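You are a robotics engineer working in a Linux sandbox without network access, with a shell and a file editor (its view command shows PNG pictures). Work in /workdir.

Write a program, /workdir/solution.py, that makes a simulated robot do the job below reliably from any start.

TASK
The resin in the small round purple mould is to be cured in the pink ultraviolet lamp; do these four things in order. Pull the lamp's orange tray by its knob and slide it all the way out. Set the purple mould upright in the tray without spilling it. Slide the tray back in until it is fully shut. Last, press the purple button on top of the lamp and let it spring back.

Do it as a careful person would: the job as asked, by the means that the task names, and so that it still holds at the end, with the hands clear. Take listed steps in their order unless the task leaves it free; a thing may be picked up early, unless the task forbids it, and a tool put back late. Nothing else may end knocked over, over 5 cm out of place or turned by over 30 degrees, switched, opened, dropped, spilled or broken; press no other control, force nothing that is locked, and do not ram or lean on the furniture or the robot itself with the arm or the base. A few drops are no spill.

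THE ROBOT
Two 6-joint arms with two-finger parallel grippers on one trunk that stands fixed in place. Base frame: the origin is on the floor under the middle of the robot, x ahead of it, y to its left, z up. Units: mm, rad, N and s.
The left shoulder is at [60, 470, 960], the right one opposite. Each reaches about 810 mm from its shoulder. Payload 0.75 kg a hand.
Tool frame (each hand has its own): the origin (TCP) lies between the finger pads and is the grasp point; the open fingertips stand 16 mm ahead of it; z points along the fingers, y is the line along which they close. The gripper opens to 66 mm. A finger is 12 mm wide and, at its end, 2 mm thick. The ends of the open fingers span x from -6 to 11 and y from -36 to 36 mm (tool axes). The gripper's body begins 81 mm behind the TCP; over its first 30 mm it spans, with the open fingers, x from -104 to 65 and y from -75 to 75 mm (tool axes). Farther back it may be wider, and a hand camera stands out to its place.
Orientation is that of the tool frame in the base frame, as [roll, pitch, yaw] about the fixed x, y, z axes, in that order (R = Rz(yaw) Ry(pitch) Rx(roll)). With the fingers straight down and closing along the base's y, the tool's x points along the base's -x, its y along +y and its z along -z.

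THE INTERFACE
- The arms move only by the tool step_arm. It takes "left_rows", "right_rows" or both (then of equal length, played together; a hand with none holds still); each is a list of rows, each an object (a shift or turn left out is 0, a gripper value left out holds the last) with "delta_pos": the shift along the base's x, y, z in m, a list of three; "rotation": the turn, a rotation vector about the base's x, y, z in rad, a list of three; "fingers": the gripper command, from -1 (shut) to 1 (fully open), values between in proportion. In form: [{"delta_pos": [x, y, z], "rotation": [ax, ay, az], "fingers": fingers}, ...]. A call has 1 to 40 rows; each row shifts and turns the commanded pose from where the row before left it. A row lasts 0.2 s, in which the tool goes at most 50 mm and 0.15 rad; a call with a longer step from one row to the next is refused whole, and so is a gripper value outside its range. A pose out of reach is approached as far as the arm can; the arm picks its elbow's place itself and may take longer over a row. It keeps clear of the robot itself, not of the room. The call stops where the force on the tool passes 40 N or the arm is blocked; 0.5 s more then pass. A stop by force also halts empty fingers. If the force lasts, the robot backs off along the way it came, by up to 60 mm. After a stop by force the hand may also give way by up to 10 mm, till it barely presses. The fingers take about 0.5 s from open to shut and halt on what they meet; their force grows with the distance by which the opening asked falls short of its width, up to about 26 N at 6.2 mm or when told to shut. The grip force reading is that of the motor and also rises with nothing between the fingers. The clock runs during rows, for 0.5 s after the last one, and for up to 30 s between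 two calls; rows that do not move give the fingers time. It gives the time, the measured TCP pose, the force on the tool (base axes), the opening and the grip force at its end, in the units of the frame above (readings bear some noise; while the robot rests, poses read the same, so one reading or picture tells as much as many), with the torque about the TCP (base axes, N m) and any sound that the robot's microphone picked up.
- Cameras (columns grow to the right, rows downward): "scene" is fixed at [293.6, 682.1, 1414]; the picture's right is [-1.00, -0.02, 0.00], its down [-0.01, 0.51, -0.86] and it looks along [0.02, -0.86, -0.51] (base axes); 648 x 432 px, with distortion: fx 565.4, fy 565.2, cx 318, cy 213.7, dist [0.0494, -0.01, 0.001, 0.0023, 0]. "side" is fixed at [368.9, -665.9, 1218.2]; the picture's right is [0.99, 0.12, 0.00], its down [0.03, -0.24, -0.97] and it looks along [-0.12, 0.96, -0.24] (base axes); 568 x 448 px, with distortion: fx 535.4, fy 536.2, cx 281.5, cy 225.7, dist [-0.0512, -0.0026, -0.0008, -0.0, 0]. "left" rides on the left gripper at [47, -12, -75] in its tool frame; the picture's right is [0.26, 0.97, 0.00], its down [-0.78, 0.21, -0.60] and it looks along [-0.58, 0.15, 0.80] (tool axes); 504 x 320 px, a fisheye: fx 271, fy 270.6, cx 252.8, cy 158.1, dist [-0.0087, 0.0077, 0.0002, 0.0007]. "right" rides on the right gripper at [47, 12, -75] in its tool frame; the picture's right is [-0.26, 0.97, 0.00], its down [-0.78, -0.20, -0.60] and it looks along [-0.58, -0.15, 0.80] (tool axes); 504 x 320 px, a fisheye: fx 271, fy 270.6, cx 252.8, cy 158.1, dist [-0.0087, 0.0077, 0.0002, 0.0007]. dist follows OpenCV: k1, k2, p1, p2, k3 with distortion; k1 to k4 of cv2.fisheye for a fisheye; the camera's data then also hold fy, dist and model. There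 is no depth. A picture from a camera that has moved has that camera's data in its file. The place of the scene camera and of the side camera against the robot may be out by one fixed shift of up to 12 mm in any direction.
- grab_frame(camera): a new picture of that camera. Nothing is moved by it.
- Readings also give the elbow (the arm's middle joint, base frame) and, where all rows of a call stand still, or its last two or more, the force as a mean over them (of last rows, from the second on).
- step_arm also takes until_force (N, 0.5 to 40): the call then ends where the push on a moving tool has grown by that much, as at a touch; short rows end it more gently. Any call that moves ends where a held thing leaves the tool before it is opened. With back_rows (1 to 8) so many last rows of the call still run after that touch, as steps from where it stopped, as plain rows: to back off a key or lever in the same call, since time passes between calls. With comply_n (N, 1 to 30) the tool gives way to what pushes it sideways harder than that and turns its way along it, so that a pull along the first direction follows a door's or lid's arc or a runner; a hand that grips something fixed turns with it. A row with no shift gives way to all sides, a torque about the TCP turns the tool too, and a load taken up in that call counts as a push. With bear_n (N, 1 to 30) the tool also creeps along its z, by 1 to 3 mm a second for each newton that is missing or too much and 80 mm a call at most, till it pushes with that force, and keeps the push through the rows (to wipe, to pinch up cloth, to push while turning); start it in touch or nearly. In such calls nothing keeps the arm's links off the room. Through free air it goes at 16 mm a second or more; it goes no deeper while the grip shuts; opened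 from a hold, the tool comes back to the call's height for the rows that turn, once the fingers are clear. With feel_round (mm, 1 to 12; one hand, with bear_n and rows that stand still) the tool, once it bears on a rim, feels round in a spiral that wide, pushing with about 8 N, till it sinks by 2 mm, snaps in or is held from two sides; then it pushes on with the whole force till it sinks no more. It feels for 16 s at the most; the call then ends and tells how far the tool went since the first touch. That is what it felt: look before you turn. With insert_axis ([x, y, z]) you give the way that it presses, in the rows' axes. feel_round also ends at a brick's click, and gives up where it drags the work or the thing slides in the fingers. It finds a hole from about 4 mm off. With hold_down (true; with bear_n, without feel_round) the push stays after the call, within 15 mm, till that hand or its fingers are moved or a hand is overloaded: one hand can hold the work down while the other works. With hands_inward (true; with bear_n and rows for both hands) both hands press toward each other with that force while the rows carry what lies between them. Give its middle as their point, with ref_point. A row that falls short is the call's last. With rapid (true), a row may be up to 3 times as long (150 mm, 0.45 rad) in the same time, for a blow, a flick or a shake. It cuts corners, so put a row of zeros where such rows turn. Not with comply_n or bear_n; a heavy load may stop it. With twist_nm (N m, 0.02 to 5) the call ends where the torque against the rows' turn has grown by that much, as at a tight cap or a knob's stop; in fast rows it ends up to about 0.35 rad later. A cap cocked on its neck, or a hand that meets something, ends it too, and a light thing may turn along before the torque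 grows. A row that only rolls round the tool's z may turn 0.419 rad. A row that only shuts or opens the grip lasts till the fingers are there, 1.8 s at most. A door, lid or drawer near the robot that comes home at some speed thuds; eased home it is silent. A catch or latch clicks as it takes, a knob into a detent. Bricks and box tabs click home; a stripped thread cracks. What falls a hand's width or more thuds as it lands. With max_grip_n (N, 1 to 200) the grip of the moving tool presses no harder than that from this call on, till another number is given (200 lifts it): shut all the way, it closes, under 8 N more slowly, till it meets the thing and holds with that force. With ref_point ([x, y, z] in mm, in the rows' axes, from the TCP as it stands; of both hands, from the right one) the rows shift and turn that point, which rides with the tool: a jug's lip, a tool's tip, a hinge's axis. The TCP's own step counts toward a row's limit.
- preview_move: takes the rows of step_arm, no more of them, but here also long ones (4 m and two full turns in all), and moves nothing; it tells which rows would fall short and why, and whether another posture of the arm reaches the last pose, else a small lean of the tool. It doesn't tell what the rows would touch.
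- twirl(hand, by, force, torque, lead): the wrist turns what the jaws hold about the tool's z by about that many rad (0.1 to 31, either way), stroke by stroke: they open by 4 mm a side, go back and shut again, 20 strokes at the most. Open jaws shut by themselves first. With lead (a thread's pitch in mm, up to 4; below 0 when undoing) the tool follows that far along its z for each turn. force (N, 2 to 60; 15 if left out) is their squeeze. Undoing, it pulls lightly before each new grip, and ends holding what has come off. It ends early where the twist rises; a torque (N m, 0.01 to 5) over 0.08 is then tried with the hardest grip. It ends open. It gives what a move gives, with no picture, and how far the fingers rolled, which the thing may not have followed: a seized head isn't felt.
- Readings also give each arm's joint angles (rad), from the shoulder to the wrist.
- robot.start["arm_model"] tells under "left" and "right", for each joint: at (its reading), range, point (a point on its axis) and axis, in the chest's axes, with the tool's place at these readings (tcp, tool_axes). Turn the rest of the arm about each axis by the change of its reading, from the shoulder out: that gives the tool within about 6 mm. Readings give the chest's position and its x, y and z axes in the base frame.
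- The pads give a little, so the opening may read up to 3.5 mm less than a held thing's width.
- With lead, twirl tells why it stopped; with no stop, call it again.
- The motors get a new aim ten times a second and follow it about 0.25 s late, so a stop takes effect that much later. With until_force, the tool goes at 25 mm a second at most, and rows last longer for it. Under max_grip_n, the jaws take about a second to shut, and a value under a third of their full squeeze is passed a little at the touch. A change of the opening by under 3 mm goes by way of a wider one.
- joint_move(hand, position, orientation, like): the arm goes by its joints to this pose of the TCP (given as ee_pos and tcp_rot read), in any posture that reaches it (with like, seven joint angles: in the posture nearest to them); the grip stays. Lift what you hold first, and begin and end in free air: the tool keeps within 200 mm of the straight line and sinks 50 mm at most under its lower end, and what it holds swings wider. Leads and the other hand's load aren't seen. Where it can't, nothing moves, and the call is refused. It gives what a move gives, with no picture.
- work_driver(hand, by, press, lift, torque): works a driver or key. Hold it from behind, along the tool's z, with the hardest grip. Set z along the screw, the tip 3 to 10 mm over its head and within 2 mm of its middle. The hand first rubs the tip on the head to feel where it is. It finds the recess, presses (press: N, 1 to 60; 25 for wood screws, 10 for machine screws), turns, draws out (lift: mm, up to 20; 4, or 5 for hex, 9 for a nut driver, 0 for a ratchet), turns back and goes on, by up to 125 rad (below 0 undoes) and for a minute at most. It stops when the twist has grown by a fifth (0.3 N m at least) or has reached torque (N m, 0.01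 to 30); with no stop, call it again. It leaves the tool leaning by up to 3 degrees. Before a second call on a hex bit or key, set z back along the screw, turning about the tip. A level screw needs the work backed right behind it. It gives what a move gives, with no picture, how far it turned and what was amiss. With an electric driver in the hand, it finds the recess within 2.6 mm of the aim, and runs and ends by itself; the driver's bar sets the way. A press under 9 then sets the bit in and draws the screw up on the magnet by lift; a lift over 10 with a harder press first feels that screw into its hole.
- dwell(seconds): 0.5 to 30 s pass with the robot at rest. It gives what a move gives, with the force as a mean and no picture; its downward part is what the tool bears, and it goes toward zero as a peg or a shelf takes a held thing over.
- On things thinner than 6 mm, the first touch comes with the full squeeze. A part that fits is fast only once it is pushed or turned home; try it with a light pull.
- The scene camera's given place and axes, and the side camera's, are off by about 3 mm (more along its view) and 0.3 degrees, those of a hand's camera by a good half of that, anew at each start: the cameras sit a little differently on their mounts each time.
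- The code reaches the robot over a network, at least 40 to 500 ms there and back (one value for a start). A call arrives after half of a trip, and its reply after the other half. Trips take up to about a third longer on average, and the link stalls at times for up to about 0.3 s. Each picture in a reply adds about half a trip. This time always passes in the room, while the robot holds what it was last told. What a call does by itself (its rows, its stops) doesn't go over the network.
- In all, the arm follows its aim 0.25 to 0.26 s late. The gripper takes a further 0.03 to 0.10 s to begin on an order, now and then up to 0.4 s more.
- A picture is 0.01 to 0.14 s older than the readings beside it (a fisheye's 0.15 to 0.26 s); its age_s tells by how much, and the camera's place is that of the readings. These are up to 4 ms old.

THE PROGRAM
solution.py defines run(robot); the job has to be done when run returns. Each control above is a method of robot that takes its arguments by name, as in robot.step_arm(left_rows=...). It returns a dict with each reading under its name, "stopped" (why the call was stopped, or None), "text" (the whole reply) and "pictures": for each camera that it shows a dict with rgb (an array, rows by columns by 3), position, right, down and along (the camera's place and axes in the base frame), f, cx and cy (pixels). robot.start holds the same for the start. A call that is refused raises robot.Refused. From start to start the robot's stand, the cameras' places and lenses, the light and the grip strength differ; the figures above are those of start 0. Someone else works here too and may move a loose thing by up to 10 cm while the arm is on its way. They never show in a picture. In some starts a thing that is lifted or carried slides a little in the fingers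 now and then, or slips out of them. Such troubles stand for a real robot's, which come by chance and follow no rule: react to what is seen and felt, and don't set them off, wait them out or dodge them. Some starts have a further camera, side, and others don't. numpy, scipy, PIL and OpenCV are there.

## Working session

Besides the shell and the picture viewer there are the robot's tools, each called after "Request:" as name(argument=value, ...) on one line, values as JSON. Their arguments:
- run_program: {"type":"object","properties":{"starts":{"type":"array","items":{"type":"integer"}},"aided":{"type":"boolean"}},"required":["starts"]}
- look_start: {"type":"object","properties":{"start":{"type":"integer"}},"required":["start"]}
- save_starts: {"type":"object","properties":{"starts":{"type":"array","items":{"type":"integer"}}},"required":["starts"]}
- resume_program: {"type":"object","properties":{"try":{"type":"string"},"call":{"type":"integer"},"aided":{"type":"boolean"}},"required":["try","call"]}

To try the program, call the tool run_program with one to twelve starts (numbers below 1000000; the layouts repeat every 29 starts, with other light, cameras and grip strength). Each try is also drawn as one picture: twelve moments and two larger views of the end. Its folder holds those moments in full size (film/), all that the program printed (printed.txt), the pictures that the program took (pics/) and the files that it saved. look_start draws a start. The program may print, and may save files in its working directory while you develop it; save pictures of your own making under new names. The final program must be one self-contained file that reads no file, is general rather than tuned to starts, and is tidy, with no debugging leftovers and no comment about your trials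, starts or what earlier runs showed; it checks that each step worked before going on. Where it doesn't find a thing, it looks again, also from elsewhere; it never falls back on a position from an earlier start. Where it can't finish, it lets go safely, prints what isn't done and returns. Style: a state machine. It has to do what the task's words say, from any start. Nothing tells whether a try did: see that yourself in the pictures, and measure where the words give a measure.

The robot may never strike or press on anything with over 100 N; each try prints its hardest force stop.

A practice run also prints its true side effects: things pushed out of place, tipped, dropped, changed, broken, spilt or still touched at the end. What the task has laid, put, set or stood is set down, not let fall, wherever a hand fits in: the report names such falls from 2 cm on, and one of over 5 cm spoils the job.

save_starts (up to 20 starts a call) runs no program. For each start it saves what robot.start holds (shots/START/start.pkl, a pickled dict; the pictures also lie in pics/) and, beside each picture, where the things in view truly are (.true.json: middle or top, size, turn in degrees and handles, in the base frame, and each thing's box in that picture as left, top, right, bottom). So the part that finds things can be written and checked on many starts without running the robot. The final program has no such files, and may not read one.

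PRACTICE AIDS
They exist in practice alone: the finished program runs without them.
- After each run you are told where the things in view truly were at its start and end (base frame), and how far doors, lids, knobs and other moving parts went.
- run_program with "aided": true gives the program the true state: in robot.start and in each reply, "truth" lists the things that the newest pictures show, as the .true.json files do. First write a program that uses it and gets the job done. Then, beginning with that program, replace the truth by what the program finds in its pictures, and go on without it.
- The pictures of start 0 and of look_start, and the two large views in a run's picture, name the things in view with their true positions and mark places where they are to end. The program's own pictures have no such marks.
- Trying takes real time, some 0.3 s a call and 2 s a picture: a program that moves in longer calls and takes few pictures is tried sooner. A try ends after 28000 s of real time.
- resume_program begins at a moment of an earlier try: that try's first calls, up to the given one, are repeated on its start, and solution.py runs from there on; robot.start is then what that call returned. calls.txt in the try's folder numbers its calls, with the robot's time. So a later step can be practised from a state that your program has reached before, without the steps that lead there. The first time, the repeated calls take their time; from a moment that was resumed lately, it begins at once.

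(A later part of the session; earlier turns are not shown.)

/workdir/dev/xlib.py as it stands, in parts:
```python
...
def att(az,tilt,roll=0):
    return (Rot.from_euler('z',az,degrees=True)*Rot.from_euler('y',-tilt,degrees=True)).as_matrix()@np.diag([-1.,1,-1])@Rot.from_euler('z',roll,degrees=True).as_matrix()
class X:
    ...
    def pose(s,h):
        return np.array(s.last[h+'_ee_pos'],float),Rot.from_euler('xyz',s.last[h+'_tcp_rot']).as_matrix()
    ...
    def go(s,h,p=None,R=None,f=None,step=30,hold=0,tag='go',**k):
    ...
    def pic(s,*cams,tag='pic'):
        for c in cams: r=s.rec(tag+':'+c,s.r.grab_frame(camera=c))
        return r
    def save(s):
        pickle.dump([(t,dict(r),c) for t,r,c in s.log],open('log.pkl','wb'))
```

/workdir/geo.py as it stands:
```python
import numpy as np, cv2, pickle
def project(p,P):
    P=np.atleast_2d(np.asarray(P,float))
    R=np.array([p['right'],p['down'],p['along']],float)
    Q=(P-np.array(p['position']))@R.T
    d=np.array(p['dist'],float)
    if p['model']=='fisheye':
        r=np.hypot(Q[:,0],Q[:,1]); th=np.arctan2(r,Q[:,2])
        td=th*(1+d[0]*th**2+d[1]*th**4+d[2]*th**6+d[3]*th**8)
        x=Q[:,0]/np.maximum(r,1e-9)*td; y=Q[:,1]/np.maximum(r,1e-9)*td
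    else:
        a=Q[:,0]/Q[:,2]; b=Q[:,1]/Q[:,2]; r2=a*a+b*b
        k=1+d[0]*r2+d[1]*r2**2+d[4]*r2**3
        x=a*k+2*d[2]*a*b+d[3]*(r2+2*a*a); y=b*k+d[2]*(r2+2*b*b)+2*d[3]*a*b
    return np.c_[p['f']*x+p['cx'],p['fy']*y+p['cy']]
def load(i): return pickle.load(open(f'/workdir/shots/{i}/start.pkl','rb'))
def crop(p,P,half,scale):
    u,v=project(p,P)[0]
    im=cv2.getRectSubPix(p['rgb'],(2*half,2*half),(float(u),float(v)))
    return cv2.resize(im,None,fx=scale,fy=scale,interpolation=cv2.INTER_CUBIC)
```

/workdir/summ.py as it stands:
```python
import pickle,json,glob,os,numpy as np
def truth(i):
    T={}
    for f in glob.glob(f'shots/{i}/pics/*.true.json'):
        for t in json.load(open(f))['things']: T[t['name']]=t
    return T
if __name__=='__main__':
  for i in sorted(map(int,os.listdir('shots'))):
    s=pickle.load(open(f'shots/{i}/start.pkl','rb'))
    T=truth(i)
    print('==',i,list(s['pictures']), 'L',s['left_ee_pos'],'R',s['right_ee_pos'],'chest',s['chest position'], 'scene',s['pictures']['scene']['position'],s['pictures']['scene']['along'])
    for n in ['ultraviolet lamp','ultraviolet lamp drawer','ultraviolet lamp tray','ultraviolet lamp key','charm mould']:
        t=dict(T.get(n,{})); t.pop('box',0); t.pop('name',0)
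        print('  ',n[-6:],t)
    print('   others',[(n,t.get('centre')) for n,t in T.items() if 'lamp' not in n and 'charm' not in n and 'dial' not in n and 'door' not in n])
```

Request:
run_program(starts=[0], aided=true)

```text
start 0: the program ran to its end; ended at 24 s after 29 calls; force stops 0; side effects: none; picture: runs/003_start0/film.png
truly, at the start (base frame, mm): ultraviolet lamp drawer middle [481.0, 120.0, 884.0], slid to 30.0 (shut 0.0, open 110.0); charm mould middle [355.0, -80.0, 869.0], turned -90.0 degrees; ultraviolet lamp tray top [490.0, 120.0, 876.0], turned -90.0 degrees; ultraviolet lamp key middle [500.0, 60.0, 958.0], slid to -0.0 (shut 0.0, open 3.0); curing cabinet dial middle [401.0, 370.0, 940.0], turned to 0.0 degrees (shut 0.0, open 90.0); coaster mould middle [355.0, 285.0, 871.0], turned -90.0 degrees; lid middle [360.0, -340.0, 973.0], turned -90.0 degrees; ultraviolet lamp middle [540.0, 120.0, 907.0], turned -90.0 degrees; bottle warmer dial middle [441.0, -262.0, 891.0], turned to 0.0 degrees (shut 0.0, open 90.0); ultraviolet resin bottle middle [360.0, -340.0, 919.0], turned -90.0 degrees; bottle warmer middle [530.0, -200.0, 902.0], turned -90.0 degrees; curing cabinet door middle [403.0, 533.0, 974.0], turned to 0.0 degrees (shut 0.0, open 105.0); curing cabinet middle [540.0, 500.0, 970.0], turned -90.0 degrees
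truly, at the end (base frame, mm): ultraviolet lamp drawer middle [481.0, 120.0, 884.0], slid to 30.0 (shut 0.0, open 110.0); charm mould middle [355.0, -80.0, 869.0], turned -90.0 degrees; ultraviolet lamp tray top [490.0, 120.0, 876.0], turned -90.0 degrees; ultraviolet lamp key middle [500.0, 60.0, 958.0], slid to -0.0 (shut 0.0, open 3.0); bottle warmer dial middle [441.0, -262.0, 891.0], turned to 0.0 degrees (shut 0.0, open 90.0); coaster mould middle [355.0, 285.0, 871.0], turned -90.0 degrees; ultraviolet lamp middle [540.0, 120.0, 907.0], turned -90.0 degrees; bottle warmer middle [530.0, -200.0, 902.0], turned -90.0 degrees; lid middle [360.0, -340.0, 973.0], turned -90.0 degrees; ultraviolet resin bottle middle [360.0, -340.0, 919.0], turned -90.0 degrees; curing cabinet dial middle [401.0, 370.0, 940.0], turned to 0.0 degrees (shut 0.0, open 90.0); ultraviolet lamp cord middle [728.0, 50.0, 895.0]; curing cabinet middle [540.0, 500.0, 970.0], turned -90.0 degrees; bottle warmer cord middle [726.0, -270.0, 894.0]; curing cabinet door middle [403.0, 533.0, 974.0], turned to 0.0 degrees (shut 0.0, open 105.0); ultraviolet lamp plug middle [788.0, 30.0, 1030.0], turned -90.0 degrees
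truly, parts that move: ultraviolet lamp drawer slides from 0 (shut) to 110 (open) mm: 30 at the start, 30 to 30 on the way, 30 at the end; ultraviolet lamp key slides from 0 (shut) to 3 (open) mm: -0 at the start, -0 to -0 on the way, -0 at the end; curing cabinet dial turns from 0 (shut) to 90 (open) degrees: 0 at the start, 0 to 0 on the way, 0 at the end; bottle warmer dial turns from 0 (shut) to 90 (open) degrees: 0 at the start, 0 to 0 on the way, 0 at the end; curing cabinet door turns from 0 (shut) to 105 (open) degrees: 0 at the start, 0 to 0 on the way, 0 at the end; resin pump slides from 0 (shut) to 30 (open) mm: -0 at the start, -0 to -0 on the way, -0 at the end
 {'name': 'charm mould', 'centre': [355.0, -80.0, 869.0], 'size': [54.0, 53.0, 18.0], 'yaw': -90.0, 'tilt': 0, 'foot_top_z': [860.0, 878.0]}, {'name': 'ultraviolet lamp tray', 'top': [490.0, 120.0, 876.0], 'size': [140.0, 90.0], 'yaw': -90.0}, {'name': 'ultraviolet lamp key', 'centre': [500.0, 60.0, 958.0], 'handles': [[500.0, 60.0, 962.0]], 'moves': 'slides', 'axis': [0.0, 0.0, -1.0], 'now': -0.0, 'shut_open': [0.0, 3.0]}, {'name': 'bottle warmer dial', 'centre': [441.0, -262.0, 891.0], 'handles': [[435.0, -262.0, 891.0]], 'moves': 'turns', 'axis': [1.0, 0.0, 0.0], 'pivot': [450.0, -262.0, 891.0], 'now': 0.0, 'shut_open': [0.0, 90.0]}, {'name': 'coaster mould', 'centre': [355.0, 285.0, 871.0], 'size': [96.0, 94.0, 22.0], 'yaw': -90.0, 'tilt': 0, 'foot_top_z': [860.0, 882.0]}, {'name': 'ultraviolet lamp', 'centre': [540.0, 120.0, 907.0], 'size': [200.0, 150.0, 95.0], 'yaw': -90.0, 'tilt': 0, 'foot_top_z': [860.0, 955.0]}, {'name': 'bottle warmer', 'centre': [530.0, -200.0, 902.0], 'size': [200.0, 160.0, 85.0], 'yaw': -90.0, 'tilt': 0, 'foot_top_z': [860.0, 945.0]}, {'name': 'lid', 'centre': [360.0,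 -340.0, 973.0], 'size': [24.0, 24.0, 16.0], 'yaw': -90.0, 'tilt': 0, 'foot_top_z': [965.0, 981.0]}, {'name': 'ultraviolet resin bottle', 'centre': [360.0, -340.0, 919.0], 'size': [44.0, 44.0, 118.0], 'yaw': -90.0, 'tilt': 0, 'foot_top_z': [860.0, 978.0]}, {'name': 'curing cabinet dial', 'centre': [401.0, 370.0, 940.0], 'handles': [[395.0, 370.0, 940.0]], 'moves': 'turns', 'axis': [1.0, 0.0, 0.0], 'pivot': [410.0, 370.0, 940.0], 'now': 0.0, 'shut_open': [0.0, 90.0]}, {'name': 'ultraviolet lamp cord', 'centre': [728.0, 50.0, 895.0], 'corners': [[776.0, 32.0, 993.0], [615.0, 80.0, 880.0], [615.0, 80.0, 880.0], [778.0, 22.0, 908.0]], 'top_z': 1000.0}, {'name': 'curing cabinet', 'centre': [540.0, 500.0, 970.0], 'size': [340.0, 260.0, 220.0], 'yaw': -90.0, 'tilt': 0, 'foot_top_z': [860.0, 1080.0]}, {'name': 'bottle warmer cord', 'centre': [726.0, -270.0, 894.0], 'corners': [[776.0, -288.0, 993.0], [610.0, -240.0, 880.0], [610.0, -240.0, 880.0], [778.0, -298.0, 907.0]], 'top_z': 1000.0}, {'name': 'curing cabinet door', 'centre': [403.0, 533.0, 974.0], 'handles': [[368.0, 432.0, 975.0]], 'moves': 'turns', 'axis': [0.0, 0.0, -1.0], 'pivot': [402.0, 668.0, 960.0], 'now': 0.0, 'shut_open': [0.0, 105.0]}, {'name': 'ultraviolet lamp plug', 'centre': [788.0, 30.0, 1030.0], 'size': [36.0, 40.0, 43.0], 'yaw': -90.0, 'tilt': 90, 'foot_top_z': [1010.0, 1050.0]}], 'pictures': {}}
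```

```bash
cd /workdir; ls runs/003_start0 runs/003_start0/*/; cut -c1-420 runs/003_start0/printed.txt; head -8 runs/003_start0/calls.txt | cut -c1-200
```

```text
runs/003_start0:
calls.txt
film
film.png
log.pkl
pics
printed.txt
solution.py

runs/003_start0/film/:
00_0s.png
01_8s.png
02_8s.png
03_13s.png
04_16s.png
05_16s.png
06_18s.png
07_18s.png
08_21s.png
09_23s.png
10_23s.png
11_24s.png

runs/003_start0/pics/:
000_left.json
000_left.png
000_right.json
000_right.png
000_scene.json
000_scene.png
000_side.json
000_side.png
004_side.json
004_side.png
007_side.json
007_side.png
009_side.json
009_side.png
010_right.json
010_right.png
012_side.json
012_side.png
014_right.json
014_right.png
016_right.json
016_right.png
017_side.json
017_side.png
018_scene.json
018_scene.png
020_right.json
020_right.png
021_side.json
021_side.png
022_scene.json
022_scene.png
024_left.json
024_left.png
025_side.json
025_side.png
026_scene.json
026_scene.png
028_left.json
028_left.png
029_side.json
029_side.png
030_scene.json
030_scene.png
dict_keys(['stopped', 'text', 'time_s', 'left_ee_pos', 'left_tcp_rot', 'left_contact_force', 'left_wrist_torque', 'left_grip_width', 'left_gripper_force', 'left_joint angles', 'left_elbow', 'right_ee_pos', 'right_tcp_rot', 'right_contact_force', 'right_wrist_torque', 'right_grip_width', 'right_gripper_force', 'right_joint angles', 'right_elbow', 'chest position', 'chest axes', 'truth', 'pictures', 'arm_model'])
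1 go right t 2.1 p [ 330.3 -249.5 1096.9] err [ 0.3  0.5 -3.1] rot [-0.4  1.   0. ] F [11.4, 10.9, 8.0] w 66.0 0.1 None []
time_s: 2.1
left_ee_pos: [290.6, 201.6, 1117.4]
left_tcp_rot: [3.136, -0.009, 3.14]
left_contact_force: [-0.4, -1.6, 0.4]
left_wrist_torque: [0.09, -0.05, 0.05]
left_grip_width: 66.0
left_gripper_force: 0.0
left_joint angles: [0.859, 0.007, 0.0, 1.37, 0.003, 1.775, 0.857]
left_elbow: [99.8, 423.0, 1260.0]
right_ee_pos: [330.3, -249.5, 1096.9]
right_tcp_rot: [-3.135, -0.018, -3.141]
right_contact_force: [11.4, 10.9, 8.0]
right_wrist_torque: [-0.27, 0.24, -0.04]
right_grip_width: 66.0
right_gripper_force: 0.1
right_joint angles: [0.681, -0.016, 0.0, 1.466, 0.005, 1.71, 0.682]
right_elbow: [103.1, -436.1, 1261.0]
right joints allow a turn about the tool's z of: [2.269, -3.665]
chest position: [0.1, 0.0, 960.1]
chest axes: [[1.0, 0.0, 0.0], [0.0, 1.0, 0.0], [0.0, 0.0, 1.0]]
dict_keys(['stopped', 'text', 'time_s', 'left_ee_pos', 'left_tcp_rot', 'left_contact_force', 'left_wrist_torque', 'left_grip_width', 'left_gripper_force', 'left_joint angles', 'left_elbow', 'right_ee_pos', 'right_tcp_rot', 'right_contact_force', 'right_wrist_torque', 'right_grip_width', 'right_gripper_force', 'right_joint angles', 'right_elbow', "right joints allow a turn about the tool's z of", 'chest position', 'ch
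2 go right t 3.0 p [ 329.9 -250.1 1097.1] err [-0.1 -0.1 -2.9] rot [-0.3  1.  -0. ] F [11.2, 10.8, 6.9] w 66.0 0.0 None []
3 go right t 3.9 p [ 329.9 -250.3 1097. ] err [-0.1 -0.3 -3. ] rot [-0.3  1.  -0. ] F [10.6, 9.7, 6.5] w 66.0 0.1 None []
taken
dict_keys(['stopped', 'text', 'taken', 'truth', 'pictures'])
5 go right t 7.8 p [ 327.9 -252.1 1101.3] err [-2.1 -2.1  1.3] rot [ 0.   1.9 -0.1] F [-4.8, -2.3, -7.0] w 66.0 0.1 None []
7 go right t 10.2 p [ 328.4 -252.5 1103. ] err [-1.6 -2.5  3. ] rot [-0.1  1.8 -0. ] F [-1.9, -2.4, -4.4] w 0.0 20.7 None []
10 go right t 12.7 p [ 328.4 -252.7 1103.2] err [-1.6 -2.7  3.2] rot [ 0.   1.9 -0. ] F [-1.3, -1.5, -0.2] w 51.4 0.0 None []
13 go right t 15.4 p [ 352.4 -203.6 1007.7] err [-2.6 -3.6  7.7] rot [0.1 0.9 1. ] F [1.0, 1.3, 5.8] w 66.0 0.1 None []
17 go right t 17.6 p [ 349.6 -138.5  953.7] err [-5.4 -8.5  3.7] rot [-0.1  1.5  0.9] F [-9.9, -8.7, -0.7] w 66.0 0.0 None []
21 go left t 20.6 p [ 328.5  122.2 1003.8] err [-1.5  2.2  3.8] rot [-0.4 -0.2 -0.2] F [1.2, -2.0, 6.2] w 66.0 0.1 None []
25 go left t 22.5 p [357.1 120.2 954.4] err [-2.9  0.2  4.4] rot [-0.3 -0.3 -0.3] F [1.5, -2.4, 5.5] w 66.0 0.0 None []
{'stopped': None, 'text': 'left hand would fall short: row 1 (row 1: the arm is stretched; short by 92.0 mm and 0.0 rad; no clear posture reaches the last pose from here)', 'left hand would fall short': 'row 1 (row 1: the arm is stretched; short by 92.0 mm and 0.0 rad; no clear posture reaches the last pose from here)', 'truth': [{'name': 'ultraviolet lamp drawer', 'centre': [481.0, 120.0, 884.0], 'handles': [[411.0,
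1 2.1 s step_arm
2 3.0 s step_arm
3 3.9 s step_arm
4 4.2 s grab_frame
5 7.8 s step_arm
6 8.0 s grab_frame
7 10.2 s step_arm
8 10.4 s grab_frame
```

```bash
cd /workdir; python3 - <<'E'
import cv2,numpy as np
d='runs/003_start0/pics/'
def g(n,gam=0.6):
    im=cv2.imread(d+n+'.png'); return (255*(im/255.)**gam).astype('uint8')
ims=[cv2.resize(g(n)[60:448,90:440],None,fx=1.6,fy=1.6,interpolation=cv2.INTER_CUBIC) for n in ['004_side','007_side','009_side']]
cv2.imwrite('/tmp/a.png',np.hstack(ims))
ims=[cv2.resize(g(n,1),None,fx=1.25,fy=1.25,interpolation=cv2.INTER_CUBIC) for n in ['010_right','014_right','016_right','020_right','024_left','028_left']]
cv2.imwrite('/tmp/b.png',np.vstack([np.hstack(ims[:3]),np.hstack(ims[3:])]))
E
```

```text
(no output)
```

View /tmp/a.png

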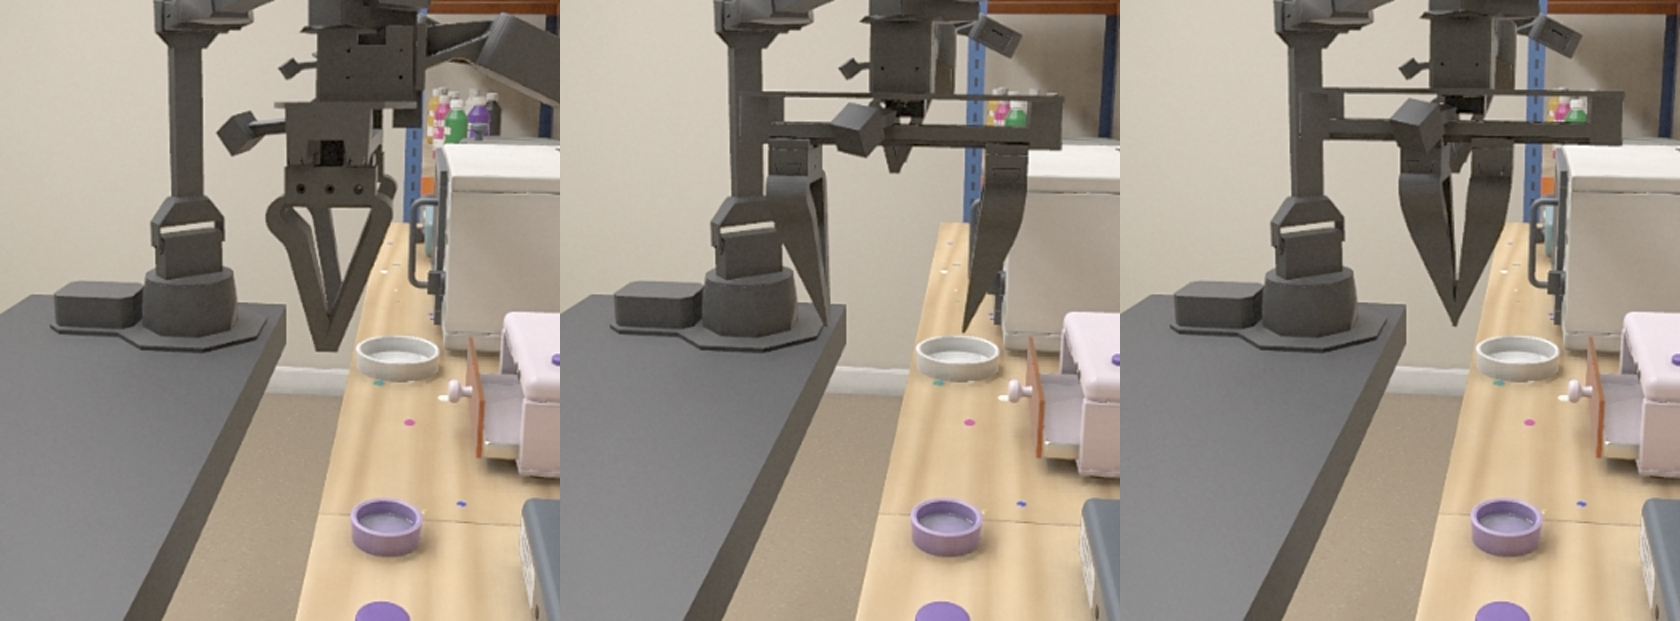

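View /tmp/b.png

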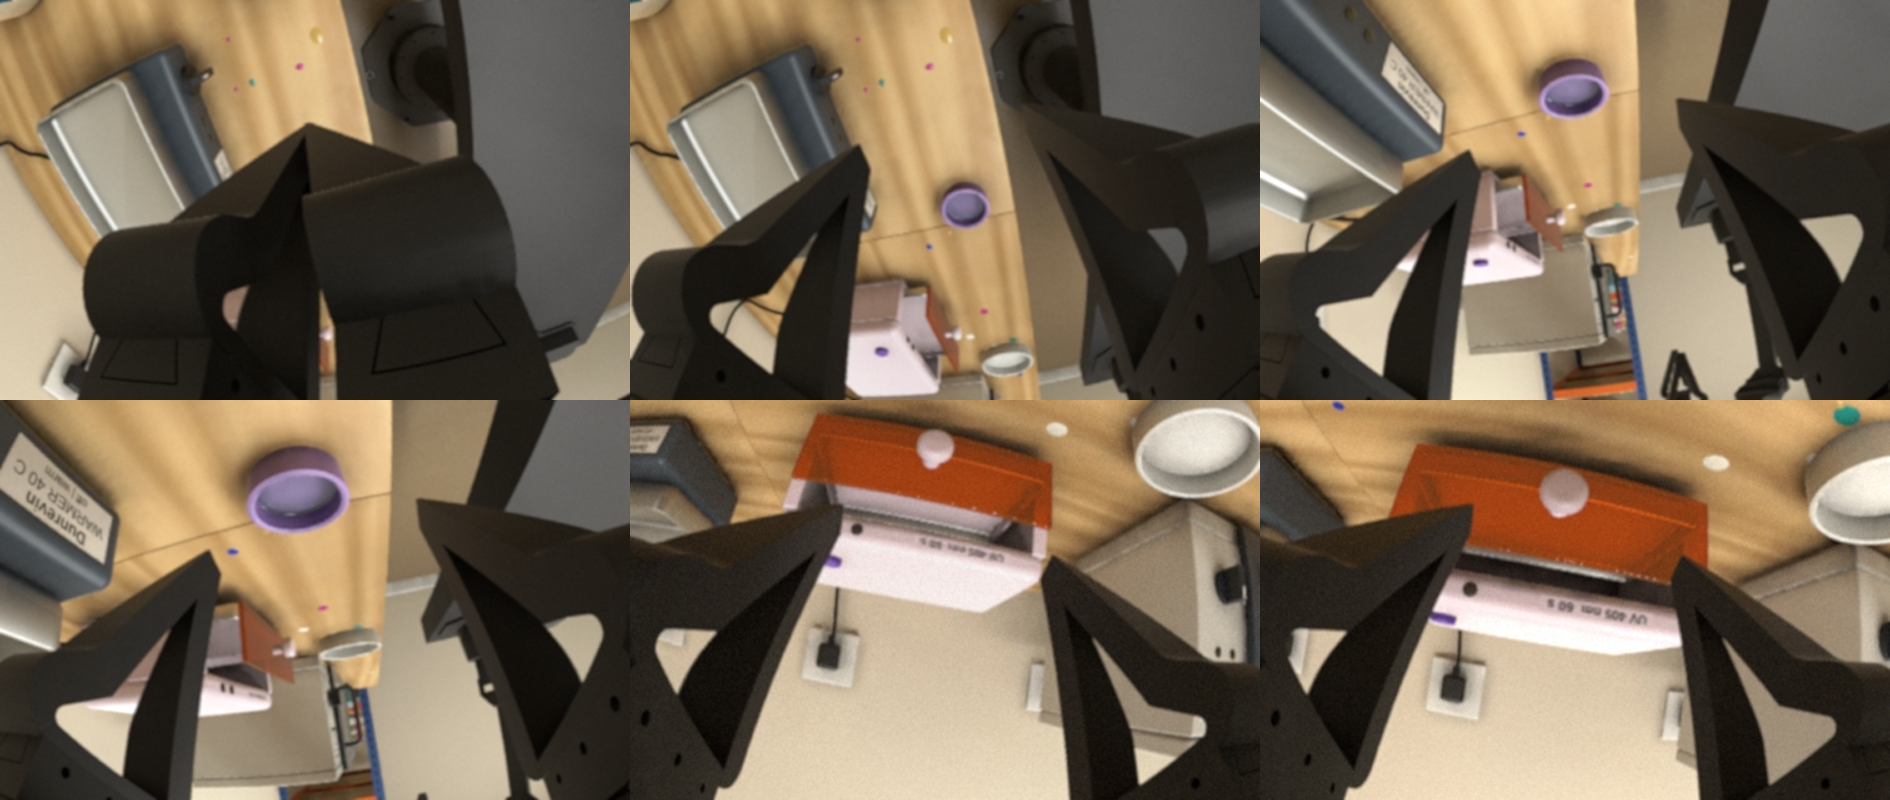

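```bash
cd /workdir; cat > dev/rect.py <<'E'
import sys; sys.path.insert(0,'/workdir')
from geo import *; from summ import truth
import json
from scipy.optimize import least_squares
def ring(c,r,z): 
    a=np.linspace(0,6.283,60); return np.c_[c[0]+r*np.cos(a),c[1]+r*np.sin(a),0*a+z]
views=[]
for i in range(40):
    s=load(i);T=truth(i); O=np.array(T['ultraviolet lamp']['centre'])+[-75,0,-47]
    for c in('scene','side'):
        p=dict(s['pictures'][c]); th=json.load(open(f'/workdir/shots/{i}/pics/000_{c}.true.json'))['things']
        items=[]
        for t in th:
            if 'box' not in t: continue
            if t['name']=='ultraviolet lamp key': items.append((np.array(t['centre'])+[0,0,.5],t['box']))
            if t['name'] in('charm mould','coaster mould','lid'): items.append((np.array(t['centre']),t['box']))
        if len(items)<2: continue
        p0=p['position'].copy()
        def res(d):
            p['position']=p0+d
            return np.concatenate([project(p,P)[0]-[(b[0]+b[2])/2,(b[1]+b[3])/2] for P,b in items]+[d/15])
        r=least_squares(res,np.zeros(3)); res(r.x)
        views.append((i,c,p,O,r.x,np.abs(r.fun).max()))
def rect(sel,o,U,V,nu,nv,k=4):
    g=np.stack(np.meshgrid(np.arange(nu*k)/k,np.arange(nv*k)/k),-1).reshape(-1,2)
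    P=np.array(o)+g[:,:1]*np.array(U)+g[:,1:]*np.array(V); acc=[]
    for i,c,p,O,d,e in views:
        if not sel(p['position']-O): continue
        uv=project(p,P+O).reshape(nv*k,nu*k,2).astype('f4')
        acc.append(cv2.remap(p['rgb'],uv[...,0],uv[...,1],cv2.INTER_CUBIC))
    im=np.median(acc,0).astype('uint8').copy(); print(len(acc))
    for ax,(W,n) in enumerate(((U,nu),(V,nv))):
        j=np.argmax(np.abs(W))
        for t in range(n):
            val=o[j]+t*W[j]
            if val%10==0:
                a=(t*k,0) if ax==0 else (0,t*k); b=(t*k,8) if ax==0 else (8,t*k)
                cv2.line(im,a,b,(0,0,255))
                if val%20==0: cv2.putText(im,str(int(val)),(b[0]-10,b[1]+12) if ax==0 else (b[0],b[1]+4),0,.4,(0,0,255))
    return im
if __name__=='__main__':
    print(np.round([v[4] for v in views[:10]],1), np.round([v[5] for v in views[:10]],1))
    a=rect(lambda q:q[0]<-220,[-33,110,110],[0,-1,0],[0,0,-1],220,120)
    b=rect(lambda q:q[1]<0 and q[0]<0,[-70,-88,110],[1,0,0],[0,0,-1],220,120)
    c=rect(lambda q:q[1]<0 and q[0]<0,[-70,-100,110],[1,0,0],[0,0,-1],220,120)
    d=rect(lambda q:abs(q[0])<200,[-70,0,110],[1,0,0],[0,0,-1],220,120)
    cv2.imwrite('/tmp/a.png',np.vstack([np.hstack([a,b]),np.hstack([c,d])])[...,::-1])
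E
python3 dev/rect.py
```

```text
[[-13.2  77.4  48.9]
 [ -2.2 -11.    5.1]
 [ -8.3  -3.3  -3.1]
 [-26.6  40.5  14.8]
 [-25.   44.4  43.5]
 [ -7.3  -1.6  -2.7]
 [  3.6   1.3 -13.5]
 [  2.4  -5.5  -3.3]
 [ -2.2  -1.1   1.6]
 [ -9.9  44.3  15.7]] [7.5 2.8 0.6 5.5 6.2 0.6 5.4 0.4 1.  4.3]
61
38
38
11
```

View /tmp/a.png

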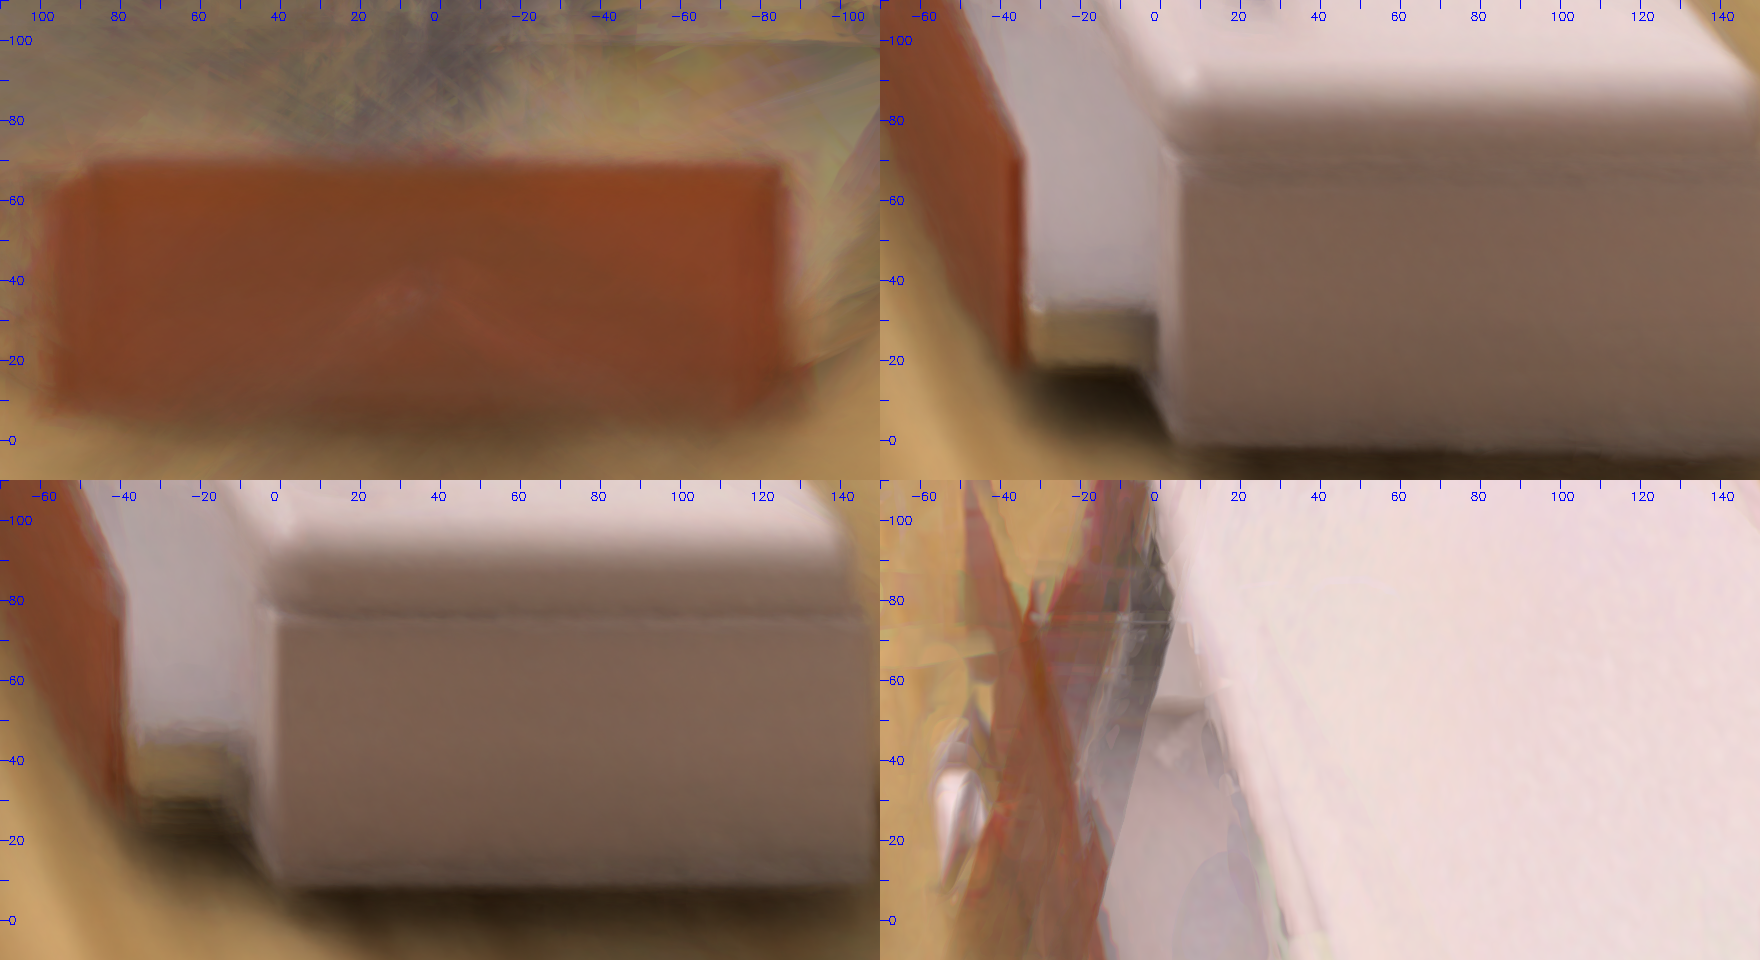

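```bash
cd /workdir; python3 - <<'E'
from geo import *
np.set_printoptions(precision=1,suppress=True,linewidth=200)
L=pickle.load(open('runs/003_start0/log.pkl','rb'))
for t,r,c in L:
    if t in('pic:left','pic:right'):
        p=r['pictures'][t[4:]]
        print(t,p['position'],[(q['name'][-8:],project(p,q['centre'])[0]-np.array([q['box'][0]+q['box'][2],q['box'][1]+q['box'][3]])/2) for q in r['truth'] if 'box' in q and q['name'][-4:] in('ould',' key','dial')])
import json
from summ import truth
for i in range(12):
  s=load(i)
  for c in('left','right'):
    th=json.load(open(f'/workdir/shots/{i}/pics/000_{c}.true.json'))['things'];p=s['pictures'][c]
    print(i,c,[(project(p,q['centre'])[0]-np.array([q['box'][0]+q['box'][2],q['box'][1]+q['box'][3]])/2) for q in th if 'box' in q and q['name'][-4:] in('ould',' key') and q['box'][0]>0 and q['box'][1]>0 and q['box'][2]<500])
E
cat > dev/e2.py <<'E'
def run(robot):
    x=X(robot)
    def fine(h,p,R=None,n=2):
        x.go(h,p,R)
        for i in range(n):
            x.go(h,x.cmd[h][0]+np.array(p)-x.pose(h)[0])
    try:
        x.go('right',[300,-250,1100])
        x.go('left',[290,120,1010],att(0,35)); x.pic('left')
        x.go('left',[330,120,960]); x.pic('left')
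        fine('left',[380,120,935]); x.pic('left')
        fine('left',[408,120,905]); x.pic('left','side','scene')
        x.go('left',f=-1,hold=3,max_grip_n=20); x.pic('left','side')
        for i in range(10):
            x.go('left',x.cmd['left'][0]-[10,0,0],step=5,hold=2)
        x.pic('left','side','scene')
        x.go('left',x.cmd['left'][0]+[8,0,0])
        x.go('left',f=1,hold=3)
        x.go('left',x.cmd['left'][0]+[-30,0,30]); x.pic('left')
        x.go('left',[240,120,1000]); x.pic('left')
        x.go('left',[300,120,1050],att(0,10)); x.pic('left')
        x.go('left',[360,120,1020],att(0,-10)); x.pic('left')
        x.go('left',[330,200,1030],att(-45,10)); x.pic('left')
        x.go('left',[280,280,1100],att(0,0)); x.pic('side','scene')
        x.go('right',[340,0,1020],att(50,25)); x.pic('right')
        x.go('right',[380,20,990],att(70,25)); x.pic('right')
        x.go('right',[400,-20,960],att(90,30)); x.pic('right')
        x.go('right',[330,-100,1080],att(20,25)); 
        x.go('right',R=att(20,25,-90)); x.go('right',R=att(20,25,-179)); x.pic('right','side')
        print(x.last['text'])
        x.go('right',[400,60,1020]); x.pic('right','side','scene')
        print(x.last['text'])
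    finally: x.save()
E
cat dev/xlib.py dev/e2.py > solution.py
```

```text
pic:right [ 317.7 -299.7 1178.9] []
pic:right [ 317.8 -299.9 1179. ] []
pic:right [ 341.  -286.1 1042.2] []
pic:right [ 338.9 -219.3  988.3] []
pic:left [ 242.8  110.4 1029.8] []
pic:left [272.1 108.8 980.3] []
0 left [array([ 8.7, -4.5]), array([7.2, 2.9])]
0 right [array([-3.6,  9.2])]
1 left [array([-18.8,  -2.1]), array([-23.5, -10.1]), array([-15.5,  -3.6])]
1 right [array([-0.4, 13.9]), array([6. , 3.6])]
2 left [array([10.2,  9.8]), array([12. ,  3.4]), array([9.8, 1.1])]
2 right [array([13.3,  9.1]), array([17.1,  5.5]), array([10.5,  6.6])]
3 left [array([ 7.8, -4.3]), array([ 4.3, 12.5])]
3 right [array([ 1.2, -8.1])]
4 left [array([-6.4,  2.5]), array([-11.8,   1. ]), array([-9.4,  8.7])]
4 right [array([  4.2, -15.4]), array([  1.5, -10.9]), array([8.6, 6.1])]
5 left [array([12. , -0.9]), array([ 4.5, 12.3])]
5 right [array([ -2.2, -14.4]), array([  1.9, -15.2]), array([ 6.4, -3.9])]
6 left []
6 right [array([ 2.6, -9.8])]
7 left [array([13.6,  8.7]), array([13. ,  7.2])]
7 right [array([3.2, 1.1]), array([1.1, 5. ]), array([ 6.1, 13.2])]
8 left [array([-8.4, 10. ]), array([-9.7,  6.6]), array([-10.4,   7.1])]
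8 right [array([  1.4, -11.2]), array([ 4.9, -9.6]), array([ 7.9, -4.7])]
9 left [array([8. , 1.1]), array([ 7.3, -2.1])]
9 right [array([-4.3,  3.6]), array([-0. , -2.4])]
10 left [array([-7.4, -5.7]), array([-15.8,  -6.9]), array([-9.1,  4. ])]
10 right [array([-17.1,   5.6]), array([-25.7,  13.6])]
11 left [array([ 5.3, 16.1]), array([ 3.8, 13.4])]
11 right [array([6.3, 7.3]), array([11.1,  3.7])]
```

Request:
run_program(starts=[0])

```text
start 0: the program ran to its end; ended at 67 s after 61 calls; force stops 0; side effects: none; picture: runs/004_start0/film.png
truly, at the start (base frame, mm): ultraviolet lamp drawer middle [481.0, 120.0, 884.0], slid to 30.0 (shut 0.0, open 110.0); charm mould middle [355.0, -80.0, 869.0], turned -90.0 degrees; ultraviolet lamp tray top [490.0, 120.0, 876.0], turned -90.0 degrees; ultraviolet lamp key middle [500.0, 60.0, 958.0], slid to -0.0 (shut 0.0, open 3.0); curing cabinet dial middle [401.0, 370.0, 940.0], turned to 0.0 degrees (shut 0.0, open 90.0); coaster mould middle [355.0, 285.0, 871.0], turned -90.0 degrees; lid middle [360.0, -340.0, 973.0], turned -90.0 degrees; ultraviolet lamp middle [540.0, 120.0, 907.0], turned -90.0 degrees; bottle warmer dial middle [441.0, -262.0, 891.0], turned to 0.0 degrees (shut 0.0, open 90.0); ultraviolet resin bottle middle [360.0, -340.0, 919.0], turned -90.0 degrees; bottle warmer middle [530.0, -200.0, 902.0], turned -90.0 degrees; curing cabinet door middle [403.0, 533.0, 974.0], turned to 0.0 degrees (shut 0.0, open 105.0); curing cabinet middle [540.0, 500.0, 970.0], turned -90.0 degrees
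truly, at the end (base frame, mm): ultraviolet lamp drawer middle [393.0, 123.0, 884.0], slid to 109.9 (shut 0.0, open 110.0); charm mould middle [355.0, -80.0, 869.0], turned -90.0 degrees; ultraviolet lamp tray top [402.0, 123.0, 876.0], turned -91.0 degrees; ultraviolet lamp key middle [491.0, 61.0, 958.0], slid to -0.0 (shut 0.0, open 3.0); ultraviolet lamp middle [532.0, 121.0, 907.0], turned -91.0 degrees; curing cabinet dial middle [401.0, 370.0, 940.0], turned to 0.0 degrees (shut 0.0, open 90.0); coaster mould middle [355.0, 285.0, 871.0], turned -90.0 degrees; curing cabinet door middle [403.0, 533.0, 974.0], turned to 0.0 degrees (shut 0.0, open 105.0); bottle warmer middle [530.0, -200.0, 902.0], turned -90.0 degrees; bottle warmer dial middle [441.0, -262.0, 891.0], turned to 0.0 degrees (shut 0.0, open 90.0); curing cabinet middle [540.0, 500.0, 970.0], turned -90.0 degrees; ultraviolet lamp cord middle [722.0, 49.0, 895.0]; lid middle [360.0, -340.0, 973.0], turned -90.0 degrees; ultraviolet lamp plug middle [788.0, 30.0, 1030.0], turned -90.0 degrees; ultraviolet resin bottle middle [360.0, -340.0, 919.0], turned -90.0 degrees
truly, parts that move: ultraviolet lamp drawer slides from 0 (shut) to 110 (open) mm: 30 at the start, 30 to 110 on the way, 109.9 at the end; ultraviolet lamp key slides from 0 (shut) to 3 (open) mm: -0 at the start, -0 to -0 on the way, -0 at the end; curing cabinet dial turns from 0 (shut) to 90 (open) degrees: 0 at the start, 0 to 0 on the way, 0 at the end; bottle warmer dial turns from 0 (shut) to 90 (open) degrees: 0 at the start, 0 to 0 on the way, 0 at the end; curing cabinet door turns from 0 (shut) to 105 (open) degrees: 0 at the start, 0 to 0 on the way, 0 at the end; resin pump slides from 0 (shut) to 30 (open) mm: -0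 at the start, -0 to -0 on the way, -0 at the end
-0.   1.1 -0. ] F [-8.0, -16.1, -4.0] w 66.0 0.0 None []
49 go right t 50.9 p [375.3  15.7 991.2] err [-4.7 -4.3  1.2] rot [0.2 1.  0.3] F [-12.8, -16.6, -3.7] w 66.0 0.0 None []
51 go right t 52.6 p [396.3 -20.6 949.3] err [ -3.7  -0.6 -10.7] rot [-1.1  2.3  0.4] F [11.8, 12.4, 1.2] w 66.0 0.0 None []
53 go right t 55.8 p [ 328.3 -100.4 1066.6] err [ -1.7  -0.4 -13.4] rot [-1.1  1.5  0.6] F [2.1, 0.5, -8.7] w 66.0 0.0 None []
54 go right t 59.4 p [ 327.3 -101.8 1076.9] err [-2.7 -1.8 -3.1] rot [-1.   2.2  0.1] F [-1.9, -2.4, -2.9] w 66.0 0.0 None []
55 go right t 62.7 p [ 327.7 -103.4 1082.9] err [-2.3 -3.4  2.9] rot [-1.7  1.  -0.9] F [-1.5, -5.0, -0.8] w 66.0 0.0 None []
time_s: 62.7
left_ee_pos: [280.2, 279.1, 1097.5]
left_tcp_rot: [3.136, -0.009, 3.136]
left_contact_force: [2.9, -1.9, -0.6]
left_wrist_torque: [-0.06, -0.18, 0.0]
left_grip_width: 66.0
left_gripper_force: 0.0
left_joint angles: [0.712, -0.211, 0.0, 1.677, 0.002, 1.688, 0.707]
left_elbow: [56.0, 473.0, 1266.1]
right_ee_pos: [327.7, -103.4, 1082.9]
right_tcp_rot: [3.126, -0.41, 0.324]
right_contact_force: [-1.5, -5.0, -0.8]
right_wrist_torque: [0.08, 0.12, 0.0]
right_grip_width: 66.0
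right_gripper_force: 0.0
right_joint angles: [1.065, 0.117, 0.0, 1.403, -0.293, 1.33, -2.37]
right_elbow: [106.2, -388.1, 1251.1]
right joints allow a turn about the tool's z of: [5.411, -0.698]
chest position: [0.1, 0.0, 960.1]
chest axes: [[1.0, 0.0, 0.0], [0.0, 1.0, 0.0], [0.0, 0.0, 1.0]]
58 go right t 65.5 p [ 390.4   42.7 1026.5] err [ -9.6 -17.3   6.5] rot [-1.8  0.8 -0.5] F [-0.7, -3.0, 1.8] w 66.0 0.1 None []
time_s: 65.5
left_ee_pos: [280.1, 279.2, 1097.8]
left_tcp_rot: [3.136, -0.009, 3.136]
left_contact_force: [3.2, -3.2, -1.5]
left_wrist_torque: [-0.02, -0.11, -0.03]
left_grip_width: 66.0
left_gripper_force: 0.1
left_joint angles: [0.712, -0.211, 0.0, 1.677, 0.002, 1.688, 0.707]
left_elbow: [56.0, 473.0, 1266.1]
right_ee_pos: [390.4, 42.7, 1026.5]
right_tcp_rot: [3.122, -0.412, 0.332]
right_contact_force: [-0.7, -3.0, 1.8]
right_wrist_torque: [-0.01, 0.16, 0.01]
right_grip_width: 66.0
right_gripper_force: 0.1
right_joint angles: [1.094, 0.942, 0.0, 0.211, -0.297, 1.689, -2.456]
right_elbow: [188.0, -222.9, 1087.8]
right hand out of reach, approached as far as the arm can: row 7 (row 7: the arm is stretched; short by 18.0 mm and 0.0 rad)
right joints allow a turn about the tool's z of: [5.411, -0.524]
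chest position: [0.1, 0.0, 960.1]
chest axes: [[1.0, 0.0, 0.0], [0.0, 1.0, 0.0], [0.0, 0.0, 1.0]]
```

```bash
cd /workdir; grep -E '^[0-9]+ go' runs/004_start0/printed.txt | cut -c1-170 | head -28; python3 - <<'E'
import cv2,numpy as np,pickle
L=pickle.load(open('runs/004_start0/log.pkl','rb'))
ims=[]
for i,(t,r,c) in enumerate(L):
    if t in('pic:left','pic:right'):
        im=r['pictures'][t[4:]]['rgb'].copy(); cv2.putText(im,str(i),(5,310),0,.8,(0,255,0),2); ims.append(im)
while len(ims)%4: ims.append(ims[0]*0)
cv2.imwrite('/tmp/a.png',np.vstack([np.hstack(ims[j:j+4]) for j in range(0,len(ims),4)])[...,::-1])
E
```

```text
1 go right t 1.9 p [ 301.7 -248.1 1098.3] err [ 1.7  1.9 -1.7] rot [-0.4  0.8  0. ] F [9.8, 10.2, 7.7] w 66.0 0.1 None []
2 go left t 3.9 p [ 288.9  122.6 1015.1] err [-1.1  2.6  5.1] rot [-0.5 -0.3 -0.1] F [0.6, -1.9, 6.1] w 66.0 0.0 None []
4 go left t 5.5 p [327.5 122.3 964.4] err [-2.5  2.3  4.4] rot [-0.3 -0.4 -0.3] F [-0.3, -2.9, 6.5] w 66.0 0.2 None []
6 go left t 6.9 p [374.3 126.3 934.7] err [-5.7  6.3 -0.3] rot [ 0.3 -0.  -0.1] F [-8.0, 10.8, -0.2] w 66.0 0.0 None []
7 go left t 7.8 p [381.3 118.  934.7] err [-4.4  4.3 -0.6] rot [ 0.  -0.2 -0.5] F [-8.1, 13.1, -0.6] w 66.0 0.1 None []
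8 go left t 8.7 p [381.6 117.7 934.7] err [-2.8  2.  -0.9] rot [-0.1 -0.3 -0.4] F [-1.4, 2.4, 1.6] w 66.0 0.1 None []
10 go left t 10.1 p [404.5 123.2 908.2] err [-3.5  3.2  3.2] rot [-0.1 -0.2 -0.4] F [-2.1, 1.2, 3.6] w 66.0 0.1 None []
11 go left t 11.0 p [406.5 122.1 901.3] err [-5.   5.3 -0.5] rot [ 0.3 -0.  -0.3] F [-8.8, 10.0, 2.1] w 66.0 0.0 None []
12 go left t 11.9 p [408.7 118.8 904.3] err [-4.3  4.1 -1.2] rot [ 0.  -0.2 -0.4] F [-8.5, 12.5, -0.9] w 66.0 0.0 None []
16 go left t 15.8 p [408.4 117.9 904.3] err [-4.6  3.2 -1.2] rot [ 0.1  0.1 -0.6] F [-5.7, 10.8, -0.3] w 20.4 17.5 None []
19 go left t 17.8 p [403.7 118.  904. ] err [ 0.7  3.3 -1.5] rot [ 0.3 -0.3 -0.5] F [9.4, -11.7, 4.4] w 20.4 17.5 None []
20 go left t 19.3 p [394.5 117.9 904. ] err [ 1.5  3.2 -1.5] rot [ 0.1 -0.4 -0.6] F [8.6, -9.4, 2.6] w 20.4 17.9 None []
21 go left t 20.8 p [385.  117.8 903.8] err [ 2.   3.1 -1.7] rot [ 0.1 -0.3 -0.7] F [8.3, -10.2, 3.1] w 20.4 17.9 None []
22 go left t 22.3 p [375.3 118.  903.7] err [ 2.3  3.3 -1.8] rot [ 0.1 -0.3 -0.7] F [7.4, -9.1, 2.3] w 20.4 17.5 None []
23 go left t 23.9 p [364.  118.1 901.8] err [ 1.   3.4 -3.7] rot [ 0.2 -0.2 -0.5] F [7.8, -8.6, 1.0] w 20.4 17.5 None []
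24 go left t 25.4 p [353.7 118.2 900.8] err [ 0.7  3.5 -4.7] rot [ 0.4 -0.1 -0.3] F [7.5, -9.9, 1.0] w 20.4 17.5 None []
25 go left t 26.9 p [344.4 118.2 900.3] err [ 1.4  3.5 -5.2] rot [ 0.4 -0.1 -0.3] F [7.2, -9.4, -0.4] w 20.4 17.6 None []
26 go left t 28.4 p [334.1 118.4 899.7] err [ 1.1  3.7 -5.8] rot [ 0.6 -0.  -0.3] F [6.7, -9.5, 0.4] w 20.4 18.1 None []
27 go left t 30.0 p [326.2 118.3 900.5] err [ 3.2  3.6 -5. ] rot [ 0.5 -0.3 -0.4] F [10.1, -12.1, 0.0] w 20.4 17.4 None []
28 go left t 31.5 p [318.9 119.6 901.6] err [ 5.9  4.9 -3.9] rot [ 0.7 -0.6 -0.3] F [13.0, -11.4, 0.8] w 20.4 17.3 None []
32 go left t 33.3 p [318.8 120.  901.7] err [-2.2  5.3 -3.8] rot [ 0.7 -0.3 -0.4] F [-0.4, -0.3, 0.4] w 20.4 17.6 None []
33 go left t 35.0 p [318.4 119.8 901.6] err [-2.6  5.1 -3.9] rot [ 0.6 -0.1 -0.3] F [-0.6, 2.1, -3.0] w 66.0 0.0 None []
34 go left t 36.1 p [290.2 118.8 923.9] err [ -0.8   4.1 -11.6] rot [ 1.3  0.1 -0.2] F [1.5, -2.3, -7.6] w 66.0 0.1 None []
36 go left t 37.7 p [239.5 124.5 988.7] err [ -0.5   4.5 -11.3] rot [ 1.5 -0.3 -0.3] F [-0.4, 0.3, -7.6] w 66.0 0.1 None []
38 go left t 39.6 p [ 297.9  122.9 1050.2] err [-2.1  2.9  0.2] rot [-0.1 -0.7 -0.2] F [-6.5, 13.4, -7.7] w 66.0 0.1 None []
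40 go left t 41.2 p [ 357.9  122.4 1020.4] err [-2.1  2.4  0.4] rot [-0.  -0.7  0.3] F [-12.8, 14.0, -7.7] w 66.0 0.0 None []
42 go left t 43.9 p [ 328.8  199.5 1022.6] err [-1.2 -0.5 -7.4] rot [0.4 1.6 0.1] F [10.2, -10.7, 4.5] w 66.0 0.0 None []
44 go left t 46.3 p [ 280.1  278.3 1093.3] err [ 0.1 -1.7 -6.7] rot [ 0.6  0.8 -0.5] F [-0.1, -1.2, -7.9] w 66.0 0.1 None []
```

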